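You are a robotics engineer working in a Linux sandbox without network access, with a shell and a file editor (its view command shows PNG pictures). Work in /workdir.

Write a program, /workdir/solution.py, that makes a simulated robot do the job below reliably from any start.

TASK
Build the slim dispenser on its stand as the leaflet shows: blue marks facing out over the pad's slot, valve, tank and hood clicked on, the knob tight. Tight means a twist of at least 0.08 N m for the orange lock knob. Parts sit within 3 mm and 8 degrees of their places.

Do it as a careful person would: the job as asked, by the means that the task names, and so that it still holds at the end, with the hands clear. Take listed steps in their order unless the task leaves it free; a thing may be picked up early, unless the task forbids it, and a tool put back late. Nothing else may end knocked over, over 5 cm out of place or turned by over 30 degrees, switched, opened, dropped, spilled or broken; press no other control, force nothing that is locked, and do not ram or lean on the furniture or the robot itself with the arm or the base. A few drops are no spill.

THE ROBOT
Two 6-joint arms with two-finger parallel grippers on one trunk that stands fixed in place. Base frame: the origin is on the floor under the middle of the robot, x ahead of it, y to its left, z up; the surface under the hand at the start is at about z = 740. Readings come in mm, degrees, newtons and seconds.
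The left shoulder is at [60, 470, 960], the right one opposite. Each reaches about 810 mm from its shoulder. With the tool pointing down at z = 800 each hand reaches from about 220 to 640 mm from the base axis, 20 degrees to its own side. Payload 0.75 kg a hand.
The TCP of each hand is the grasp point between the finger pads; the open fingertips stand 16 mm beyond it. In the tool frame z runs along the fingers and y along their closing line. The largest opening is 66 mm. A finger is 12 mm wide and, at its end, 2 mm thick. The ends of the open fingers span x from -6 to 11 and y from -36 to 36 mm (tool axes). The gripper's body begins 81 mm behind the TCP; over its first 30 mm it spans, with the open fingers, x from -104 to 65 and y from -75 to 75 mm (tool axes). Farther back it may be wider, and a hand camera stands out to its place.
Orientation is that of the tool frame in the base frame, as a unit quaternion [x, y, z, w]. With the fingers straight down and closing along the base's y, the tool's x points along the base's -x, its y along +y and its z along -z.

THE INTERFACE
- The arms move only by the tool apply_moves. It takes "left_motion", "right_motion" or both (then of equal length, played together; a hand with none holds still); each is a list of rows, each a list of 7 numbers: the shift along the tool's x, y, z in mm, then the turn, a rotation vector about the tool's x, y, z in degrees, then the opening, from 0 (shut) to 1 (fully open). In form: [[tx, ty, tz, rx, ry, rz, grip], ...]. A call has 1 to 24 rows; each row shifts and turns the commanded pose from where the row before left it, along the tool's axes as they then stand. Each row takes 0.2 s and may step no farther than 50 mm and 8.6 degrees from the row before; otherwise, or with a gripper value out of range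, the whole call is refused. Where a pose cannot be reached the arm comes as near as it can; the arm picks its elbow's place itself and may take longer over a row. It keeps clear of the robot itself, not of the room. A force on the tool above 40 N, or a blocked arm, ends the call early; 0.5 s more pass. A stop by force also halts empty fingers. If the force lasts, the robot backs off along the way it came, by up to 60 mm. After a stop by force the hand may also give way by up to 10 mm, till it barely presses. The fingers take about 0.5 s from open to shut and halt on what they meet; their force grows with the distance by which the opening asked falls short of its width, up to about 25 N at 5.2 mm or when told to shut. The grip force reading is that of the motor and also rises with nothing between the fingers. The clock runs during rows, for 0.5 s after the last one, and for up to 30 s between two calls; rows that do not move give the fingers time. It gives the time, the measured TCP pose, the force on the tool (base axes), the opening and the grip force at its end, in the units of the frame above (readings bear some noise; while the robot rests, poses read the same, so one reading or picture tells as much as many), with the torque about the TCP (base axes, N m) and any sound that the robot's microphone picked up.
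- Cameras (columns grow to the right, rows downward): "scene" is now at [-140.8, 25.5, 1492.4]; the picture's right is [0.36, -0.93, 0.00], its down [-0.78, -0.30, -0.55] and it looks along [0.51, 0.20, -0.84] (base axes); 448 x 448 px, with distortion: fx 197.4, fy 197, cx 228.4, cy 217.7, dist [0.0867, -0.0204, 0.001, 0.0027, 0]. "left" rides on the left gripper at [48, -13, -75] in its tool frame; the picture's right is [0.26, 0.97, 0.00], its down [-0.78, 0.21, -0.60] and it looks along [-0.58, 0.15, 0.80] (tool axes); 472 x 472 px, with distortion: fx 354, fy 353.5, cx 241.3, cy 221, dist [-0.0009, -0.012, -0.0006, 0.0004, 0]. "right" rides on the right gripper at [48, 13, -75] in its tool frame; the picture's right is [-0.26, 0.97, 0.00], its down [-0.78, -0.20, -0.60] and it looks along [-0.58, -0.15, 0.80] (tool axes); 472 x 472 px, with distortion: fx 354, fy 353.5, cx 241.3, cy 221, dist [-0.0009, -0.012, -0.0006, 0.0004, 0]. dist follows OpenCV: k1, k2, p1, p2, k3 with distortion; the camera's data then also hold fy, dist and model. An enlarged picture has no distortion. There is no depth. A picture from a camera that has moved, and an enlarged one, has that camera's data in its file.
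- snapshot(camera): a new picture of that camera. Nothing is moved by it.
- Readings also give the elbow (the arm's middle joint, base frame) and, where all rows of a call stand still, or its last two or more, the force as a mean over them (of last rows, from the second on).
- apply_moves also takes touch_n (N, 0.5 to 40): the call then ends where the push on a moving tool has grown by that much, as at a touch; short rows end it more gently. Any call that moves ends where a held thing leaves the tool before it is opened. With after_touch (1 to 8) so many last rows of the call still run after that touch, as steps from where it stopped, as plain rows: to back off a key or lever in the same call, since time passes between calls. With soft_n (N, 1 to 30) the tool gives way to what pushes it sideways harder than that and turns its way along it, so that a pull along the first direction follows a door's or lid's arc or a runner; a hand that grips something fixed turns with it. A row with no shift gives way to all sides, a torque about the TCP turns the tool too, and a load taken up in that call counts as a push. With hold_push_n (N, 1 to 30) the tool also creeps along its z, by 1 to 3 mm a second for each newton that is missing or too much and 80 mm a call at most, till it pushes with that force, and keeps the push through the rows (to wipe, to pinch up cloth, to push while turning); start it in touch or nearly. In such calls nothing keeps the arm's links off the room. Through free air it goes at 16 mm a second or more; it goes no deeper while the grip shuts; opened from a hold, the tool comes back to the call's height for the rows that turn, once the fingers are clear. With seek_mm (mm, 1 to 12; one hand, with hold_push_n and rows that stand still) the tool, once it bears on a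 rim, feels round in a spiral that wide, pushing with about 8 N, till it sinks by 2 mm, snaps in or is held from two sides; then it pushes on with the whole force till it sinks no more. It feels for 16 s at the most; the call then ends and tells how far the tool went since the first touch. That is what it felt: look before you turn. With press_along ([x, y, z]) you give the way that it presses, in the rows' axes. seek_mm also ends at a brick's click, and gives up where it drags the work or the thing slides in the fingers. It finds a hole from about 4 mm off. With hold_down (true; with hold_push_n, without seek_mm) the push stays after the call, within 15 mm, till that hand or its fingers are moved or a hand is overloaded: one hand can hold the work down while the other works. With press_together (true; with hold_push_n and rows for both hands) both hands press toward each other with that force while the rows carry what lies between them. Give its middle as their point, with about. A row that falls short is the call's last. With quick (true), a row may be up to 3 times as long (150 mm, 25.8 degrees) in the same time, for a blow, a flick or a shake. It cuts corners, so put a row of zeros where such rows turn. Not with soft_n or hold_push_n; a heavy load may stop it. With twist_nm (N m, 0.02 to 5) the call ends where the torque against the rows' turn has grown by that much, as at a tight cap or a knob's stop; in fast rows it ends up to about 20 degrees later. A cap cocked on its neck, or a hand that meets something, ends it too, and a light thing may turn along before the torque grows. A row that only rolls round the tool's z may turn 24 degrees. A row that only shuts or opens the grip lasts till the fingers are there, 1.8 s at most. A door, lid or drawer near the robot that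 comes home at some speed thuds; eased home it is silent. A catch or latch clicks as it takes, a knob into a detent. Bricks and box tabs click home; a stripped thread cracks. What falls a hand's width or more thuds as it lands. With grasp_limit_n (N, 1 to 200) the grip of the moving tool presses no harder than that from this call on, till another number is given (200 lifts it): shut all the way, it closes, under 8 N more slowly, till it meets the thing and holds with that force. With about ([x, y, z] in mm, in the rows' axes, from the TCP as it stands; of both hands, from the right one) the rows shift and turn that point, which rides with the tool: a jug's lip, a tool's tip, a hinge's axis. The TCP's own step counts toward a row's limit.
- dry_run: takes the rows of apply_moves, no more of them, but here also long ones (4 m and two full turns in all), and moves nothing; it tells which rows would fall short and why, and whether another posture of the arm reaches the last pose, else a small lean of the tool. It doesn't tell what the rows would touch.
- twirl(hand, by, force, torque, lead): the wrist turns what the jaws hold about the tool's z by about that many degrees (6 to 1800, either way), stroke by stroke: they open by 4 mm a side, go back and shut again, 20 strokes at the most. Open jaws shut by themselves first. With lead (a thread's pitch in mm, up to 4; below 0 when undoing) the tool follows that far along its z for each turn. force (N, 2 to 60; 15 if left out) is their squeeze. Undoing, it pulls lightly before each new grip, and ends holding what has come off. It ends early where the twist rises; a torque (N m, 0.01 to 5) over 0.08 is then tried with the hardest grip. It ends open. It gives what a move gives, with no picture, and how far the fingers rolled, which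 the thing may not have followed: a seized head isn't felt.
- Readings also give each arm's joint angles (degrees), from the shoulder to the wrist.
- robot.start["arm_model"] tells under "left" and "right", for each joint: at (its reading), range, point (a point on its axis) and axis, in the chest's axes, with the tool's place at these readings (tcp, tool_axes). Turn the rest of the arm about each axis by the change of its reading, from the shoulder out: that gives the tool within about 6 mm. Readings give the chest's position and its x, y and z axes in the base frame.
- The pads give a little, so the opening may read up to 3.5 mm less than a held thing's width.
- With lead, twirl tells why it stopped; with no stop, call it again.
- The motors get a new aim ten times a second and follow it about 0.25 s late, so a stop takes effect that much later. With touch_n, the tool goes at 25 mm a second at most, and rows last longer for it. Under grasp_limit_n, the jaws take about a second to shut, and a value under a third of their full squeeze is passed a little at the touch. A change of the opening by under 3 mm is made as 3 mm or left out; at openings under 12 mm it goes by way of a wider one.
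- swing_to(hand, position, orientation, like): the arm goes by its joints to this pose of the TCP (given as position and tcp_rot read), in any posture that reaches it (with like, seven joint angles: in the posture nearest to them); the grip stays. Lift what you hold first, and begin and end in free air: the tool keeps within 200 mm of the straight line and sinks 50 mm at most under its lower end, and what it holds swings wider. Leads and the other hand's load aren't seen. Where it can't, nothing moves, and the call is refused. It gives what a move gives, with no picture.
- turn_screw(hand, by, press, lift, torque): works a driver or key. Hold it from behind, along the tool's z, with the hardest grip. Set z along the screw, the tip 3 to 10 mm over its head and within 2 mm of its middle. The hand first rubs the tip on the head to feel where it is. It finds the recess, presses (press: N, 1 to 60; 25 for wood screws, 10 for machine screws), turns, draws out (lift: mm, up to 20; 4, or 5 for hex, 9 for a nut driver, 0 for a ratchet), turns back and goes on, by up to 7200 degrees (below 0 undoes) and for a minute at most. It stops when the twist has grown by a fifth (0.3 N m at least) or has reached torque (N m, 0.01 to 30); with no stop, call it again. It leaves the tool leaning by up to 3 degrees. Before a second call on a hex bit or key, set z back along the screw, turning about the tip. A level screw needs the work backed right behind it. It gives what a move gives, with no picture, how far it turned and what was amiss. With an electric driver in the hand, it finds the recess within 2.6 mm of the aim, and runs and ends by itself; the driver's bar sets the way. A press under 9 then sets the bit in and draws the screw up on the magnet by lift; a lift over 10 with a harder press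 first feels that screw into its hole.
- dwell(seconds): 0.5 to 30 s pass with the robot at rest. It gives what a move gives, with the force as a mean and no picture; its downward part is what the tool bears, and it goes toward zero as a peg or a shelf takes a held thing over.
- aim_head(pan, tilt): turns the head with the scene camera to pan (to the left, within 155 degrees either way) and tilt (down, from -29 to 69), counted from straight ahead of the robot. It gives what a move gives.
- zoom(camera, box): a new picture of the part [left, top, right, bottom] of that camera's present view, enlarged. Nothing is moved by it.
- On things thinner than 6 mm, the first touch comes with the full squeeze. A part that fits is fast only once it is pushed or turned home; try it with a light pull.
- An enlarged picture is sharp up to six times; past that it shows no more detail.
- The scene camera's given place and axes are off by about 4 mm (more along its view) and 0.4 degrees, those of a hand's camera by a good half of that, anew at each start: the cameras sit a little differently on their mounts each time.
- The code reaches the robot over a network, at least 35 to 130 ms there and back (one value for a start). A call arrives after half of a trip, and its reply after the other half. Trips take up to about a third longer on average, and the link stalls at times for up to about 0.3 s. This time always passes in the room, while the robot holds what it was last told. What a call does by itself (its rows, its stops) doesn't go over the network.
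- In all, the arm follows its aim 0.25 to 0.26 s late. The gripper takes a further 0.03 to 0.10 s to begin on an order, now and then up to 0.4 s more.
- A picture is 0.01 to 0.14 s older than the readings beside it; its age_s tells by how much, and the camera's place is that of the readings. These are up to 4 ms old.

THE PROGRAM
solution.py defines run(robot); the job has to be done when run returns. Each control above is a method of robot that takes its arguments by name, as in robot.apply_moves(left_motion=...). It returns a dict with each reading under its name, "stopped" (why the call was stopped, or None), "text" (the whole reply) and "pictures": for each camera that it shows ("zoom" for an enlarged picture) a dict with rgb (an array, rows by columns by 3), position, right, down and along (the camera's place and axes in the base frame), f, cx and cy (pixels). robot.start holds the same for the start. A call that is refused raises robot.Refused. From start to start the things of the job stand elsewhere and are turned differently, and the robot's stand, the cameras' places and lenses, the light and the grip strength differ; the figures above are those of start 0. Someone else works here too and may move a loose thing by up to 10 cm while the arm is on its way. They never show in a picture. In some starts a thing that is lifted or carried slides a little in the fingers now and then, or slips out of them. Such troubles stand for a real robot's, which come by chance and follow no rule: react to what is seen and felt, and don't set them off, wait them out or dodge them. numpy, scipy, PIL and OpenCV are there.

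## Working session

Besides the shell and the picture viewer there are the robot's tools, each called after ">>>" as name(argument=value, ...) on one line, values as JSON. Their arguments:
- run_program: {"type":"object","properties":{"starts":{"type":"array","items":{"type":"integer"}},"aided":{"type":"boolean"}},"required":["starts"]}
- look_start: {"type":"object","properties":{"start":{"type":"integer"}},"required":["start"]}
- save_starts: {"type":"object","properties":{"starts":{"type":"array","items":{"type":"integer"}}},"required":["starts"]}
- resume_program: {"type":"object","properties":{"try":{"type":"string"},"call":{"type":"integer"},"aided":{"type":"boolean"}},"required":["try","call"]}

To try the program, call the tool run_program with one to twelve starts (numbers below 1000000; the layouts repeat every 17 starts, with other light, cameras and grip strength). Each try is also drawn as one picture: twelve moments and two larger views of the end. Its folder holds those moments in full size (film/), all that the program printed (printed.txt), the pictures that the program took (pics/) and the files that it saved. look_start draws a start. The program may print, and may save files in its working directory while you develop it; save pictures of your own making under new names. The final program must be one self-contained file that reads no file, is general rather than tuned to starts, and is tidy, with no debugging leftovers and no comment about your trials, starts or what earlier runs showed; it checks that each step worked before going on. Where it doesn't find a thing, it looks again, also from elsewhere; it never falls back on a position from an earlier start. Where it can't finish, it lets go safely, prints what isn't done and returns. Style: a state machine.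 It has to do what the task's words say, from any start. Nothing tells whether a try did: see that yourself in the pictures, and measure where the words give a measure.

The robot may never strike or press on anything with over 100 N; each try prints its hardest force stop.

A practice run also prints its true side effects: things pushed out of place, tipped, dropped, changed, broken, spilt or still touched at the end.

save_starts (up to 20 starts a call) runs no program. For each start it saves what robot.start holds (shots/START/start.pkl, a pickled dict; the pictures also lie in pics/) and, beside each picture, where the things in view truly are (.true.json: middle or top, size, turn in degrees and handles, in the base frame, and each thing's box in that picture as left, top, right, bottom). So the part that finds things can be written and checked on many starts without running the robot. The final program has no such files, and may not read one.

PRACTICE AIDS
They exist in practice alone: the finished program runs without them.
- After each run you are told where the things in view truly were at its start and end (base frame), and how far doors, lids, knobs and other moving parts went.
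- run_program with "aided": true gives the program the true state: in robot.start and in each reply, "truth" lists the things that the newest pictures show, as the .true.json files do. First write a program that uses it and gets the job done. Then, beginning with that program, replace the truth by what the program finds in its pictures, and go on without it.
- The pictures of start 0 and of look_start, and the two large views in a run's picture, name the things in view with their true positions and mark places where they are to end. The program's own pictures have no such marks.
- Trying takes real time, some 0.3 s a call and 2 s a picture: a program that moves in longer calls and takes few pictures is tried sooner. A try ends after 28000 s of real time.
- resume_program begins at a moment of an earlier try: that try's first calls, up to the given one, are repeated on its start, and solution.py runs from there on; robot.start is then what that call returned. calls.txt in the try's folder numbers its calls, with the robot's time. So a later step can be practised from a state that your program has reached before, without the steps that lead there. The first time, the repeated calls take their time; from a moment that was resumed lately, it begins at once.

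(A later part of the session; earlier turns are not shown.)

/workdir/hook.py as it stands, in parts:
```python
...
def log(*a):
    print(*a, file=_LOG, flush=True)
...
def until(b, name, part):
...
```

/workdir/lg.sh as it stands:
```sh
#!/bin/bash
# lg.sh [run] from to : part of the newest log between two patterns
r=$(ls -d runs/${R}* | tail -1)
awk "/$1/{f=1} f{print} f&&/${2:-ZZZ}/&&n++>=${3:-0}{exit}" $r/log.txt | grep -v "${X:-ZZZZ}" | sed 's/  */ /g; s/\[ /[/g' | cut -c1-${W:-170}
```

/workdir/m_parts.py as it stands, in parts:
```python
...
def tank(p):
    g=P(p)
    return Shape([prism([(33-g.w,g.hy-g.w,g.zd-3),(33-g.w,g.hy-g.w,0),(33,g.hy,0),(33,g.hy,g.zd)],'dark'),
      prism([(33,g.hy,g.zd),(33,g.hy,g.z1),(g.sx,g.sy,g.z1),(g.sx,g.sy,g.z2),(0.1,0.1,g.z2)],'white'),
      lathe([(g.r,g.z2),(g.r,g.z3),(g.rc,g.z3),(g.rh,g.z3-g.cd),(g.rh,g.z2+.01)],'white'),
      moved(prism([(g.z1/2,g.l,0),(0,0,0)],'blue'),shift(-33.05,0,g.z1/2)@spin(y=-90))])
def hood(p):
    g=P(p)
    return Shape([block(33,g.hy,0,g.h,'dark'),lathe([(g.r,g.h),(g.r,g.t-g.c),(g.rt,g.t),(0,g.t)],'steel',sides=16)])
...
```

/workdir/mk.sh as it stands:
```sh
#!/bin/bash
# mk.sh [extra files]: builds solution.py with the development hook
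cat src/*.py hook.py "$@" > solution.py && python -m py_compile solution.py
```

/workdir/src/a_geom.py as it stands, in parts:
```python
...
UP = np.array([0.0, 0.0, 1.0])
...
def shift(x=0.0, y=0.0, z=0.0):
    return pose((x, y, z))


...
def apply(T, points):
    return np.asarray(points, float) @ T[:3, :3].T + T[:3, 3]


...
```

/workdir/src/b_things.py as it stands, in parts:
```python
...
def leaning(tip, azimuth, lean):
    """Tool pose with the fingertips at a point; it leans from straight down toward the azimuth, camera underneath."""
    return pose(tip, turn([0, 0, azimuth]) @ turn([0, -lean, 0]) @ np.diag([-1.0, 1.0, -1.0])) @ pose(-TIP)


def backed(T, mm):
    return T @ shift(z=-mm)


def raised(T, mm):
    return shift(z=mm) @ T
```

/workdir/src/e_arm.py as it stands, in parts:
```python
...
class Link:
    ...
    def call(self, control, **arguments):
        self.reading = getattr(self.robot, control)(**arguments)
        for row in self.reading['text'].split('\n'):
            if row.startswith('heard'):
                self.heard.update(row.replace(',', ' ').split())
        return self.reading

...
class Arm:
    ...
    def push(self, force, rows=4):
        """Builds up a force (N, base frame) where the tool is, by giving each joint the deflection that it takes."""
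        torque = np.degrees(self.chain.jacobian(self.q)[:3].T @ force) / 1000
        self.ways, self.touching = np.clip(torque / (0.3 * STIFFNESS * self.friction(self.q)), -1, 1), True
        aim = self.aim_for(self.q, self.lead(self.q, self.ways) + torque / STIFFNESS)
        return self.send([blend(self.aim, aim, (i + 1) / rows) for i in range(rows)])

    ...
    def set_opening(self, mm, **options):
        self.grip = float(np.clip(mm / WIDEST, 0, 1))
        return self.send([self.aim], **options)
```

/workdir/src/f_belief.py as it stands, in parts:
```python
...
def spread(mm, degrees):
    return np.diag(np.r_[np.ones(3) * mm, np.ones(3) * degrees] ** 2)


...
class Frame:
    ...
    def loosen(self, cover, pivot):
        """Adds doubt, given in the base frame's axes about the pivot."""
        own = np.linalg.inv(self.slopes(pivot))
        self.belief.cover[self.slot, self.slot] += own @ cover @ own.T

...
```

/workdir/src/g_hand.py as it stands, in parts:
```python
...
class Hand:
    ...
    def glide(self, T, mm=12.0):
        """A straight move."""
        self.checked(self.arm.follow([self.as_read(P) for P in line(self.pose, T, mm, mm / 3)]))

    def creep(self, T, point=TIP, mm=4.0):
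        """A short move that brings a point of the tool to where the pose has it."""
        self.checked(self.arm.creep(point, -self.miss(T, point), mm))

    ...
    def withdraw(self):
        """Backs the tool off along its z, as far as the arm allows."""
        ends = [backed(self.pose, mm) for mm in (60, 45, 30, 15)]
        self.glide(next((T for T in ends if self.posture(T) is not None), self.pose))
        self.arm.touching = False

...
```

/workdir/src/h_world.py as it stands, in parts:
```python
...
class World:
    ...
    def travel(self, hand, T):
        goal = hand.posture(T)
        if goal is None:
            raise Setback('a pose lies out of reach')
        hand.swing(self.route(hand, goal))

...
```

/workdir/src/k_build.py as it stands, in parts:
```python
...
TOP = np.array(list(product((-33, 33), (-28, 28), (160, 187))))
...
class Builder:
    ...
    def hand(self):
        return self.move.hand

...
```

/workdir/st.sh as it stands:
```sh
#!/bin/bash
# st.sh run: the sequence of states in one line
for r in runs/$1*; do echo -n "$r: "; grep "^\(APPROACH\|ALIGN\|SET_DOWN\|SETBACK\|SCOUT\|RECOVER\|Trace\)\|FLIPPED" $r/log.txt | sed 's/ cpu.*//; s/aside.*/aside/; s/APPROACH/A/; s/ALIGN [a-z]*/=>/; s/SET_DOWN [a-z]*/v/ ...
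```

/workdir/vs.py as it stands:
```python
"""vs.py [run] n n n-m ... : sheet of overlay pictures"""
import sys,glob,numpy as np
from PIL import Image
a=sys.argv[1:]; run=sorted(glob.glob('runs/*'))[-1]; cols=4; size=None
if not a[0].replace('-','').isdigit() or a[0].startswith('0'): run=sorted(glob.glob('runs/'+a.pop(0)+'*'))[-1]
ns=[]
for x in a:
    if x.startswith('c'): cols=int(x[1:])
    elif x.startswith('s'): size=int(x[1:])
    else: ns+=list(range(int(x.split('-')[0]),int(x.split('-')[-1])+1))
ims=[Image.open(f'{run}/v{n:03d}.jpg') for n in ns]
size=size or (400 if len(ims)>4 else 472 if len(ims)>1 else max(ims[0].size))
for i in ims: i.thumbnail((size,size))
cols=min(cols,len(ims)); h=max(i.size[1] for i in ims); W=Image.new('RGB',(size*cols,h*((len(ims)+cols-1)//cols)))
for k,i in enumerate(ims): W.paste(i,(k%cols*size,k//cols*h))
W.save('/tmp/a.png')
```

```bash
cd /workdir && ./st.sh 024; X=" stand \| hood " ./lg.sh "ALIGN knob" "STROKE 2" | tail -32 | sed 's/ d=\[[^]]*\]//; s/inhand.*//'; grep "STROKE\|HEIGHT\|heard" runs/024*/log.txt | sed 's/  */ /g; s/.*heard/heard/' | tr '\n' ' ' | sed 's/STROKE/\n/g'
```

```text
runs/024_start9: A tank R 59 20 3.7;SETBACK the fingers missed the tank;RECOVER;A tank R 59 20 3.7;=> R 59.9 19 1.2;A hood L 56 35 0.3;=> L 56.3 34 0.2;A knob L 26.6 25 0.1;=> L 27.5 25 0.1;Traceback (most recent call last):;
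 69 True knob s=0.84 p=1.00 v=0.98 seat[-0.2 -0.9 14.9] [-0.6 -0.3 109.5] 
 70 True knob s=0.85 p=0.83 v=0.72 seat[-0.2 -0.8 14.9] [-0.7 -0.2 109.6] 
 t195 l1 at[466.3 40.3 981.2] lag[-3. -0.4 -3. 0.2 0.3 -0. ] F[1.1 -1.3 1.1] w26.0 
 t196 l1 at[465.8 40.3 980.5] lag[1.1 3.7 -2. 0.3 0.3 0.1] F[0.2 -1.8 1.1] w26.0 
 t197 l1 at[466.9 40.8 980. ] lag[1. 4.1 -2.8 0.4 0.2 0.1] F[-0.2 -0.4 0.6] w26.0 
 t198 l2 at[466.7 41.9 973.3] lag[1.1 3.5 -2.4 0.3 0.1 0. ] F[0. -1.1 5.9] w26.0 
 t199 l2 at[468. 40.7 973.7] lag[-0.3 4.7 -10.7 1.1 0.8 -0. ] F[0.4 -1. 10.5] w26.0 heard: pop
 71 True knob s=0.85 p=1.00 v=0.98 seat[1.3 -1. 6.8] [-1.5 0.3 109.3] 
 72 True knob s=0.89 p=0.81 v=0.71 seat[0.8 -0.4 6.5] [-1.7 0.3 109.3] 
 t201 l4 at[466.8 41.8 972.7] lag[-1.4 1.6 -12.1 1.1 0.9 -0. ] F[-4. 2.4 6. ] w26.0 
 73 True knob s=0.85 p=1.00 v=0.98 seat[-0.5 0.9 5.6] [-1.3 0.1 109.3] 
 74 True knob s=0.86 p=0.79 v=0.72 seat[-0.1 0.4 6.2] [-1.4 0.1 109.4] 
 t206 r20 at[295.4 -473.4 1056. ] lag[-0.9 -2.6 -1.6 -1.1 0.4 -0.7] F[2.7 -0.4 1.1] w66.0 
{-180: inf, -170: inf, -160: inf, -150: inf, -140: inf, -130: inf, -120: inf, -110: inf, -100: inf, -90: inf, -80: inf, -70: 3.9, -60: 2.0, -50: 1.0, -40: 0.5, -30: 0.3, 
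 t209 l12 at[471.1 40.1 976.3] lag[0.9 1.5 -2.1 0.2 -0.2 -0.3] F[-4.9 3.6 -0.2] w26.0 
 STROKE 0 moment [3. -8. 2.] miss [0.6 -1. 0.4]
 t210 l1 at[471.7 39.8 975.1] lag[0.3 1.8 -0.9 0. -0.2 -0.4] F[0. -1. 1.] w42.0 
 t214 l18 at[463.4 37.1 965.5] lag[-0.1 -1. 0.7 -0.1 -0.4 0.2] F[-3.7 5.6 -1.5] w42.0 heard: snap
 75 True knob s=0.89 p=0.98 v=1.00 seat[0. 0.2 6.5] [-0.1 -0.6 0.2]
 HEIGHT 7.09
 t215 l1 at[465.9 38.7 970.1] lag[2.4 2.1 0.7 0.1 -0.3 0.1] F[-4.3 5.3 -1. ] w42.0 
 t216 l1 at[466.5 39. 970.4] lag[1.8 1.8 0.4 0. -0.4 -0.1] F[-5.6 6.3 -0.3] w26.0 
 t222 l24 at[471.1 40.2 978.5] lag[3.2 3. -1.4 0.1 -0.4 -0.2] F[-4.8 2.5 0.2] w26.0 heard: pop
 STROKE 1 moment [-5. -7. 5.] miss [0.1 -1.4 1.9]
 t222 l1 at[472.3 41.5 977. ] lag[2. 1.7 0.1 -0. -0.4 -0.3] F[-4.9 3.7 -1.2] w42.0 
 t227 l18 at[466.2 39.5 967.6] lag[-1.4 -1.9 1.6 -0.2 -0.2 -0. ] F[-3.8 4.7 -1.5] w42.0 
 76 True knob s=0.90 p=1.00 v=1.00 seat[-0.7 -0.2 6.9] [0.1 -0.9 0.1]
 HEIGHT 6.99
 t228 l1 at[464.4 37.9 968.5] lag[-1.3 -1.2 2.1 -0.2 -0.2 -0. ] F[-3.4 4.5 -0.8] w42.0 
 t229 l1 at[464.6 37.4 968.5] lag[-1.5 -0.7 2.1 -0.2 -0.2 0.1] F[1.3 0.6 2.2] w26.0 
 t234 l24 at[471.7 41.8 976.8] lag[1.4 0.5 1.7 -0.4 -0.4 -0.5] F[-4.9 4.3 -0.7] w26.0 
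 STROKE 2 moment [3. -4. 8.] miss [0.6 0.3 0.3]
heard: snap heard: snap heard: pop  
 0 moment [ 3. -8. 2.] miss [ 0.6 -1. 0.4] heard: snap  HEIGHT 7.09 heard: pop  
 1 moment [-5. -7. 5.] miss [ 0.1 -1.4 1.9]  HEIGHT 6.99  
 2 moment [ 3. -4. 8.] miss [0.6 0.3 0.3]  HEIGHT 6.67  
 3 moment [ 3. -8. 6.] miss [-0.1 -0.1 -0.5]  HEIGHT 6.41  
 4 moment [3. 5. 9.] miss [-0.7 -0.7 0.6]  HEIGHT 6.12  
 5 moment [8. 6. 9.] miss [-0.4 -0.7 0.7]  HEIGHT 5.78  
 6 moment [-2. -2. 3.] miss [-0.7 -0.6 0.3]  HEIGHT 5.61  
 7 moment [2. 2. 5.] miss [-0.9 -0.6 0.5]  HEIGHT 5.16  
 8 moment [ 3. -1. 10.] miss [-0. -0.5 0.3]  HEIGHT 4.77  
 9 moment [0. 1. 7.] miss [-0.3 -0.5 1. ] heard: snap  HEIGHT 4.53 heard: pop  
 10 moment [-4. -5. 5.] miss [-0.8 -0.9 1.7] heard: snap  HEIGHT 4.04 heard: pop  
 11 moment [-5. -5. 4.] miss [-0. -1.1 0.2]  HEIGHT 3.76  
 12 moment [ 3. -4. 4.] miss [-0.5 -0.3 0.7]  HEIGHT 3.62  
 13 moment [6. 8. 6.] miss [-0.6 -1.8 1.2]  HEIGHT 3.8  
 14 moment [ 2. 14. 7.] miss [-0.8 -1.6 0.8]  HEIGHT 3.34  
 15 moment [-3. 2. 6.] miss [-1.1 -1.5 0.1]  HEIGHT 2.69  
 16 moment [ 5. -1. 8.] miss [-0.5 -0.3 0.2]  HEIGHT 2.29  
 17 moment [-1. 7. 8.] miss [-1.5 -1. 1.1]  HEIGHT 1.98  
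 18 moment [ 2. 1. 48.] miss [-0.3 -1.2 0.3]  HEIGHT 1.73  
 19 moment [-2. 0. 38.] miss [-0.4 -1. 0.5]  HEIGHT 1.64  
 20 moment [-3. -3. 42.] miss [ 0. -1.5 1. ]  HEIGHT 1.71  
 21 moment [-3. -2. 39.] miss [-0.6 -1. 0.8]  HEIGHT 1.75  
 22 moment [ 4. -2. 13.] miss [-0.8 -2.1 1.7]  HEIGHT 1.62  
 23 moment [ 3. -3. 42.] miss [-0.7 -1.8 1.3]  HEIGHT 1.48 
```

```bash
cd /workdir && X=" stand " ./lg.sh "STROKE 8" "STROKE 11" | sed 's/inhand.*//; s/s=.*d=/d=/' | cut -c1-130; X=" stand " ./lg.sh "STROKE 22" Trace | sed 's/inhand.*//; s/s=.*d=/d=/'| cut -c1-150; python vs.py 024 70 72 74 75 83 84 85 99 s350
```

```text
 STROKE 8 moment [3. -1. 10.] miss [-0. -0.5 0.3]
 t313 l1 at[471.4 40.7 975. ] lag[1.6 0.1 0.9 -0.2 -0.5 -0.3] F[-5.6 4.1 -1.1] w42.0 
 t317 l18 at[464.7 37.8 966.7] lag[-1.5 -2.8 0.7 -0.2 -0.2 0. ] F[-3.7 5.8 -1.7] w42.0 
 83 True knob d=[-1.4 0.3 -0.2 0.3 -0.9 -0. ] seat[-0.5 -0.2 4.8] [0.2 -0.8 0.2]
 83 True hood d=[-0.1 -0.1 0.2 -0.3 -0.1 -0.2] seat[0.5 0. -0. ] [0.2 0.2 0. ]
 HEIGHT 4.77
 t318 l1 at[464.7 37.7 966.8] lag[-1.8 -2.1 2.5 -0.2 -0.2 0. ] F[-0.9 2.9 -0.8] w42.0 
 t320 l1 at[464.7 37.6 966.8] lag[-1.8 -2. 2.5 -0.2 -0.2 0. ] F[-0.3 1.7 0.9] w26.0 
 t325 l24 at[471. 41.2 975.2] lag[2.4 0.4 0.1 -0.1 -0.3 -0.4] F[-5.5 3.4 -0.5] w26.0 
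 STROKE 9 moment [0. 1. 7.] miss [-0.3 -0.5 1. ]
 t326 l1 at[471.6 41.3 974.6] lag[1.8 0.3 0.7 -0.2 -0.4 0.1] F[-4.7 3.4 -1.7] w42.0 
 t330 l18 at[465.2 38.4 966.3] lag[-1.7 -2.6 0.5 -0.2 -0.1 0. ] F[-3.2 6.2 -1.8] w42.0 heard: snap
 84 True knob d=[-1.5 0.1 -0. 0.4 -0.9 -0.1] seat[-0.5 -0.4 4.6] [0.2 -0.8 0.1]
 84 True hood d=[-0.2 -0.2 0.2 -0.2 -0.1 -0.2] seat[0.5 -0. -0. ] [0.2 0.2 0. ]
 HEIGHT 4.53
 t331 l1 at[465.3 38.5 967.2] lag[-2.5 -2.5 1.1 -0.2 -0.1 -0.1] F[-3.3 5.2 -0.8] w42.0 
 t332 l1 at[465.5 38.5 967.5] lag[-2.7 -2.5 0.8 -0.2 -0.1 -0.1] F[-1.1 2.3 0.8] w26.0 heard: pop
 t338 l24 at[470.5 40.9 975.7] lag[2.6 0.9 -0.6 -0.2 -0. -0.3] F[-6.3 2.9 0.2] w26.0 
 STROKE 10 moment [-4. -5. 5.] miss [-0.8 -0.9 1.7]
 t339 l1 at[472.8 41.1 976. ] lag[0.3 0.7 -0.9 0.2 0.2 -0.2] F[-1.5 -0.5 -0.7] w42.0 
 t343 l18 at[465.2 38.7 964.9] lag[-2.1 -2.7 1.5 -0.3 -0.3 -0.1] F[-3.5 5.6 -1.7] w42.0 heard: snap
 85 True knob d=[-1.2 0.2 -0.4 0.5 -0.7 -0.3] seat[-0.3 -0.4 4.1] [0.3 -0.6 0.1]
 85 True hood d=[0. -0.1 0. -0.1 -0. -0.3] seat[0.6 -0. 0. ] [0.1 0.3 0. ]
 HEIGHT 4.04
 t344 l1 at[465.2 38.7 965.1] lag[-2.7 -2.9 2.1 -0.3 -0.3 -0.1] F[-3.2 4.5 -1.9] w42.0 
 t345 l1 at[465.2 38.7 965.1] lag[-2.7 -2.9 2.1 -0.2 -0.2 -0.2] F[-1.3 3.9 -0.2] w26.0 
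 t350 l24 at[471.2 40.6 973.7] lag[1.5 1.2 1.6 -0.5 -0.2 -0.5] F[-6. 3.3 -1.1] w26.0 heard: pop
 STROKE 11 moment [-5. -5. 4.] miss [-0. -1.1 0.2]
 STROKE 22 moment [4. -2. 13.] miss [-0.8 -2.1 1.7]
 t493 l1 at[470.9 41.6 972.9] lag[1.9 0.3 1.8 -0.2 -0.4 -0.2] F[-5.1 2.7 -1.8] w42.0 
 t497 l18 at[464.1 39.1 963.8] lag[-1.1 -3.6 2.7 -0.3 -0.3 0. ] F[-4.4 5.3 -1. ] w42.0 
 97 True knob d=[-0.9 0.4 0.2 0.2 -0.7 -0.3] seat[-0.1 0.2 1.8] [0.1 -0.6 0.1]
 97 True hood d=[-0.1 0.5 0.3 -0.2 -0.1 -0.3] seat[0.9 -0.1 0.1] [0.1 0.4 0.1]
 HEIGHT 1.62
 t498 l1 at[464.8 37.7 965.3] lag[-1.3 -2.9 1.4 -0.2 -0.2 -0.3] F[-3.2 6.4 -2. ] w42.0 
 t499 l1 at[465. 37.4 965.4] lag[-1.5 -2.6 1.3 -0.2 -0.2 -0.3] F[-0.9 1.9 0.1] w26.0 
 t504 l24 at[471.2 40.2 973.7] lag[3. 1.2 1.5 -0.1 -0.7 -0.9] F[-5.8 3.2 -0.1] w26.0 
 STROKE 23 moment [3. -3. 42.] miss [-0.7 -1.8 1.3]
 t505 l1 at[472.2 41. 973.5] lag[2. 0.4 1.7 -0. -0.3 -0.1] F[-5. 4.6 -0.8] w42.0 
 t509 l18 at[465.1 38.1 964.3] lag[-1.4 -3. 2.5 -0. -0.2 -0.3] F[-2.1 2.6 -1.2] w42.0 
 98 True knob d=[-0.8 -0.3 0.1 0.2 -0.7 -0.5] seat[-0. -0.5 1.6] [0.1 -0.6 -0.1]
 98 True hood d=[-0.1 -0.2 0. -0.3 -0.1 0. ] seat[0.9 -0.1 0.1] [0.1 0.4 0.1]
 HEIGHT 1.48
 t510 l1 at[465.1 38. 967. ] lag[-2. -2.5 1.7 -0. -0.1 -0.5] F[-3.6 5.6 -2.2] w42.0 
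 t512 l1 at[465.1 37.9 967. ] lag[-2. -2.4 1.7 -0.1 -0.2 -0.5] F[-3.3 5.5 -0.6] w25.8 
 t515 l24 at[470.3 40.8 973.1] lag[3.4 1. 1.8 -0.7 -3.5 -59.4] F[1.2 -1.3 -0.2] w0.0 stopped in row 13 (left hand): the held thing left the tool; the 
Traceback (most recent call last):Traceback (most recent call last):
  File "/workdir/vs.py", line 11, in <module>
    ims=[Image.open(f'{run}/v{n:03d}.jpg') for n in ns]
         ~~~~~~~~~~^^^^^^^^^^^^^^^^^^^^^^^
FileNotFoundError: [Errno 2] No such file or directory: 'runs/024_start9/v099.jpg'
```

View /tmp/a.png

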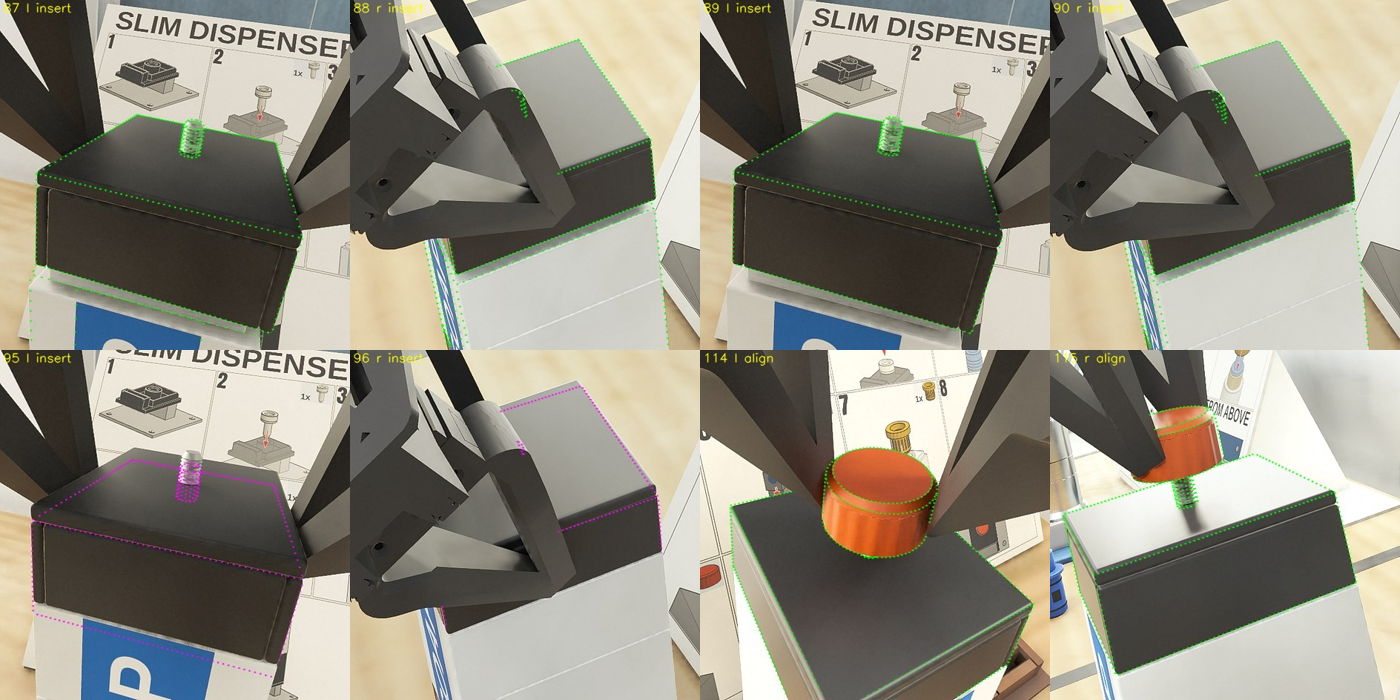

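```bash
cd /workdir && grep -c "heard: pop" runs/02[0-3]*/log.txt; cat > x3.py <<'EOF'
def main(b):
    b.todo=['tank','hood','knob']
    until(b,'plan','knob')
    w=b.world; hand=b.hand; hood=w.things['hood']; tank=w.things['tank']; b.now='test'
    S=w.stand.pose
    hand.arm.set_opening(0)
    def look():
        tank.loosen(spread(1,1),tank.middle); hood.loosen(spread(2,1),hood.middle); w.look(hand.lens,[hood,tank],np.r_[hood.corners,apply(S,TOP)])
    for z in (165,195):
        T=S@leaning((-42,0,z),0,50)
        w.travel(hand,backed(T,40)); hand.glide(T); look(); hand.link.heard.clear()
        hand.creep(shift(2)@hand.pose); hand.arm.touching=True
        for k in range(14):
            hand.creep(shift(1.3)@hand.pose)
            if 'pop' in hand.link.heard: break
        look(); hand.glide(shift(-15)@hand.pose); hand.link.call('dwell',seconds=3); log('   after dwell',hand.link.heard); look()
        hand.arm.touching=False; hand.withdraw(); hand.arm.set_opening(14)
        T=S@leaning((0,0,205),0,35); w.travel(hand,raised(T,30)); look(); hand.glide(raised(T,6)); hand.arm.touching=True; hand.link.heard.clear()
        for k in range(4): hand.creep(raised(T,3-2*k))
        for f in (4,8,12,16,22):
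            hand.arm.push(-UP*f)
            if 'snap' in hand.link.heard: break
        look(); hand.arm.push(-UP); hand.withdraw(); look(); hand.arm.set_opening(0)
EOF
./mk.sh x3.py
```

```text
runs/020_start4/log.txt:0
runs/021_start4/log.txt:0
runs/022_start4/log.txt:0
runs/022_start9/log.txt:0
runs/023_start4/log.txt:0
runs/023_start9/log.txt:1
```

>>> run_program(starts=[9], aided=true)

```text
start 9: the program ran to its end; ended at 231 s after 207 calls; force stops 0; side effects: none; picture: runs/025_start9/film.png
truly, at the start (base frame, mm): white nozzle middle [439.0, -43.0, 760.0], turned -172.0 degrees; blue pump middle [375.0, -150.0, 784.0], turned -90.0 degrees; grey push pad middle [485.0, -105.0, 775.0], turned -90.0 degrees; yellow strainer middle [313.0, -133.0, 758.0], turned -160.0 degrees; red valve middle [375.0, -200.0, 776.0], turned -90.0 degrees; dispenser tank body middle [320.0, 21.0, 768.0], turned -67.0 degrees; tank hood middle [427.0, 175.0, 757.0], turned 107.0 degrees; orange lock knob middle [347.0, 181.0, 747.0], turned 20.0 degrees; dispenser leaflet middle [654.0, -47.0, 873.0], turned -88.0 degrees
truly, at the end (base frame, mm): white nozzle middle [439.0, -43.0, 760.0], turned -172.0 degrees; blue pump middle [375.0, -150.0, 784.0], turned -90.0 degrees; grey push pad middle [485.0, -105.0, 775.0], turned -90.0 degrees; yellow strainer middle [313.0, -133.0, 758.0], turned -160.0 degrees; red valve middle [375.0, -200.0, 776.0], turned -90.0 degrees; dispenser tank body middle [470.0, 40.0, 853.0], turned -89.0 degrees; tank hood middle [535.0, -82.0, 758.0], turned -88.0 degrees; orange lock knob middle [347.0, 181.0, 747.0], turned 20.0 degrees; dispenser leaflet middle [655.0, -47.0, 873.0], turned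 -88.0 degrees
truly, parts that move: light switch rocker turns from -7 (shut) to 7 (open) degrees: 7 at the start, 7 to 7 on the way, 7 at the end
```

```bash
cd /workdir && ./st.sh 025; tac runs/025*/log.txt | sed '/^SURVEY/q' | tac | tail -n +6 | sed 's/  */ /g; s/\[ /[/g; s/s=.*seat/seat/; s/lag\[[^]]*\]//' | cut -c1-100 | awk '{printf "%s |", $0} /heard|dwell/{print ""}'
```

```text
runs/025_start9: A tank R 59 20 3.7;=> R 60.1 19 1.2;A hood L 56 35 0.3;=> L 56.3 34 0.2;
 t158 l21 at[377.9 37.7 933.2]  F[-1.6 3.3 -0.6] w0.0  | t159 l4 at[414.8 44.3 910.5]  F[-1.7 3.1 0. ] w0.0  | 52 None hood seat[0. -0. 0.] [-0. 0. 0.] | 52 None tank seat[0.5 -0.2 -0. ] [-0.3 -0.5 -0.2] | t160 l1 at[417.3 43.5 910.9]  F[-2.5 3.1 0.5] w0.0  | t161 l1 at[418.9 43.8 910.6]  F[-1.7 2.5 0.2] w0.0  | t161 l1 at[419.1 43.5 910.6]  F[-3.5 2.5 0.7] w0.0  | t162 l1 at[419.3 43.2 909.8]  F[-4. 3.7 0.2] w0.0  | t163 l1 at[419.6 42.3 909.6]  F[-4.3 3.9 0.3] w0.0  | t164 l1 at[419.6 41.9 909.4]  F[-4.5 3.4 -0.3] w0.0  | t165 l1 at[419.5 40.1 909.5]  F[-5. 3.3 0.4] w0.0  | t165 l1 at[419.5 39.6 909.2]  F[-4.7 2.4 0.7] w0.0  | t166 l1 at[428.5 44.5 910.5]  F[-1.7 3.2 0. ] w0.0 heard: pop |
 53 None hood seat[0. -0. 0.] [-0. 0. 0.] | 53 None tank seat[0.5 -0.2 -0. ] [-0.3 -0.5 -0.2] | t167 l2 at[417. 44.7 909.9]  F[2.2 -3.8 -0.8] w0.0  | after dwell {'heard:', 'pop'} |
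 54 None hood seat[0. -0. 0.] [-0. 0. 0.] | 54 None tank seat[0.5 -0.2 -0. ] [-0.3 -0.5 -0.2] | t173 l6 at[372.5 43.9 947.9]  F[1.9 -3.7 -0.5] w0.0  | t174 l1 at[371.5 44.7 948. ]  F[2.1 -3.4 -0.8] w14.0  | t176 l6 at[459.8 39. 982.9]  F[-3.1 3.7 0. ] w14.0  | 55 True hood seat[3. -1.4 3.9] [2.6 1.9 2. ] | 55 None tank seat[0.5 -0.2 -0. ] [-0.3 -0.5 -0.3] | t177 l2 at[464.2 36.7 970.4]  F[0.3 -1.4 1.1] w14.0  | t178 l3 at[465.1 38.7 966.1]  F[1.8 -2.8 6.8] w14.0  | t179 l2 at[464. 40.1 966. ]  F[1.2 -4.3 8.2] w14.0  | t180 l3 at[465.8 39.3 965.7]  F[1.4 -1.7 12.7] w14.0  | t182 l3 at[464.1 38.9 965.8]  F[1.6 -0.6 17.5] w14.0  | t183 l4 at[464.2 39.1 966. ]  F[0.8 -1.2 10.8] w14.0  | t184 l4 at[463.9 40.3 965.7]  F[-0.7 1.2 14.1] w14.0  | t186 l4 at[462.5 40.4 964.7]  F[-0.9 -0.1 19.3] w14.4 heard: snap |
 56 True hood seat[0.6 -0.8 4.6] [0.3 1.2 0.4] | 56 None tank seat[0.5 -0.2 -0. ] [-0.3 -0.5 -0.3] | t187 l4 at[462.2 40.6 965.4]  F[0.5 -0.1 6.3] w14.0  | t189 l6 at[426.5 44.3 1011.1]  F[1.3 0. -1.6] w14.0  | 57 False hood seat[0.6 -0.8 4.6] [0.3 1.2 0.4] | 57 None tank seat[0.5 -0.2 -0. ] [-0.3 -0.5 -0.3] | t190 l1 at[426.4 44.5 1011.5]  F[0.8 -0.4 -1.5] w0.0  | t192 l2 at[384.9 39. 967. ]  F[1.2 -3.7 0.2] w0.0  | t193 l4 at[417.3 44.4 943.2]  F[-1.2 3.1 1. ] w0.0  | 58 True hood seat[0.3 -0.8 5.3] [0.6 1. 0.7] | 58 True tank seat[3.2 3.9 0.6] [0.7 -2.3 1.9] | t194 l1 at[419.4 44.7 943.4]  F[-1. 2.8 0. ] w0.0  | t195 l1 at[420.4 44.8 943.6]  F[-2.6 3.3 0.6] w0.0  | t196 l1 at[422.1 44. 942.9]  F[-2.2 3.5 0.3] w0.0  | t196 l1 at[422.9 44.4 943.5]  F[-2. 2.9 -0.6] w0.0  | t197 l1 at[423.9 43.3 942.8]  F[-2.3 2.5 -0.3] w0.0  | t198 l1 at[425.1 43.8 943.1]  F[-1.9 3.5 0.7] w0.0  | t199 l1 at[427. 44.2 942.6]  F[-1.8 2. 0.1] w0.0  | t200 l1 at[428.7 44.4 942.7]  F[-2.4 3.9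 -0.8] w0.0 heard: thud |
 t200 l1 at[430.2 44.7 943.3]  F[-3.4 3.8 0.5] w0.0  | t201 l1 at[431.5 44.9 942.5]  F[-1.9 3. -0.9] w0.0  | t202 l1 at[433.3 45.5 942.8]  F[-2.8 2.9 0.6] w0.0  | t203 l1 at[433.7 44.2 943.2]  F[-1.9 3.9 -0.1] w0.0  | t204 l1 at[435.2 44.2 943.5]  F[-3.3 4. 0.1] w0.0  | t204 l1 at[436.8 44.2 943.1]  F[-1.9 3.4 0.4] w0.0  | t205 l1 at[438. 44.2 942.9]  F[-2.2 3.8 -0.4] w0.0  | 59 None hood seat[0. -2.3 5. ] [0.4 1.1 0.6] | 59 True tank seat[4.6 4.6 1. ] [0.9 -2.9 2.2] | t206 l2 at[423.9 44.8 942.6]  F[2. -3.8 -0.9] w0.0  | after dwell {'heard:', 'thud'} |
 60 None hood seat[-0.1 -2.4 4.9] [0.4 1.1 0.6] | 60 True tank seat[5.3 4.6 1.3] [0.9 -3.1 2.8] | t212 l5 at[378.3 45.6 981.3]  F[1.5 -2.6 0.2] w0.0  | t213 l1 at[377.8 46.7 981.1]  F[1.3 -3.9 -0.2] w14.0  | t214 l3 at[465.8 43.7 987. ]  F[-2.7 4.8 -1.4] w14.0  | 61 False hood seat[-0.1 -2.4 4.8] [0.4 1.1 0.6] | 61 None tank seat[5.3 4.6 1.3] [0.9 -3.1 2.8] | t216 l2 at[463.7 37.8 966.4]  F[0.5 -0.1 1.5] w14.0  | t217 l2 at[462.9 38.2 962.3]  F[1.3 -2. 0.6] w14.0  | t217 l1 at[463.5 40.3 958.6]  F[1.6 -1.7 -0.2] w14.0  | t218 l1 at[463.8 40.4 957.4]  F[0.6 -1.4 1.1] w14.0  | t219 l1 at[464.7 40.8 957.6]  F[-0.7 -0.7 1.2] w14.0  | t220 l4 at[460.9 41.4 945.6]  F[-1. 0.8 -0.6] w14.0  | t222 l4 at[459.5 41.2 936.5]  F[1.8 -2.6 11.8] w14.0  | t223 l4 at[459.5 41.4 936.2]  F[1.1 0.3 16.7] w13.8  | t224 l4 at[459.6 41.3 936. ]  F[1.1 1.6 20.9] w13.6  | t226 l4 at[459.9 41.2 935.9]  F[0.4 0.3 30.6] w13.8  | 62 False hood seat[-0.1 -2.4 4.8] [0.4 1.1 0.6] | 62 True tank seat[2.5 4.6 -0.2] [1.2 -2.1 1.3] | t228 l4 at[460.1 41. 936.6]  F[0.8 0.2 5.5] w14.0  | t229 l5 at[429.1 38.7 987.8]  F[0.4 -1.4 -1.7] w14.0 heard: pop |
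 63 False hood seat[-0.4 -2.5 4.7] [0.3 1.2 0.5] | 63 True tank seat[1.1 4.5 0.3] [1.1 -1.5 1.2] | t231 l1 at[428.9 38.5 989.8]  F[2.3 -2.7 0.2] w0.0  |
```

```bash
cd /workdir && wc -l src/*.py && ls
```

```text
  229 src/a_geom.py
  162 src/b_things.py
  312 src/c_vision.py
   71 src/d_kin.py
  166 src/e_arm.py
  135 src/f_belief.py
  150 src/g_hand.py
  229 src/h_world.py
  200 src/i_plan.py
  265 src/k_build.py
 1919 total
__pycache__
dev.py
ex1.py
ex2.py
ex3.py
ex4.py
ex5.py
ex6.py
exlib.py
hook.py
lg.sh
lib0.py
m_finger.py
m_finger2.py
m_pad.py
m_parts.py
m_stand.py
mk.sh
mont.py
pics
pk.py
plot.py
runs
shots
solution.py
src
st.sh
start0
surv.py
t.py
t2.py
t3.py
t4.py
t5.py
t6.py
t7.py
t8.py
vs.py
x1.py
x2.py
x3.py
```

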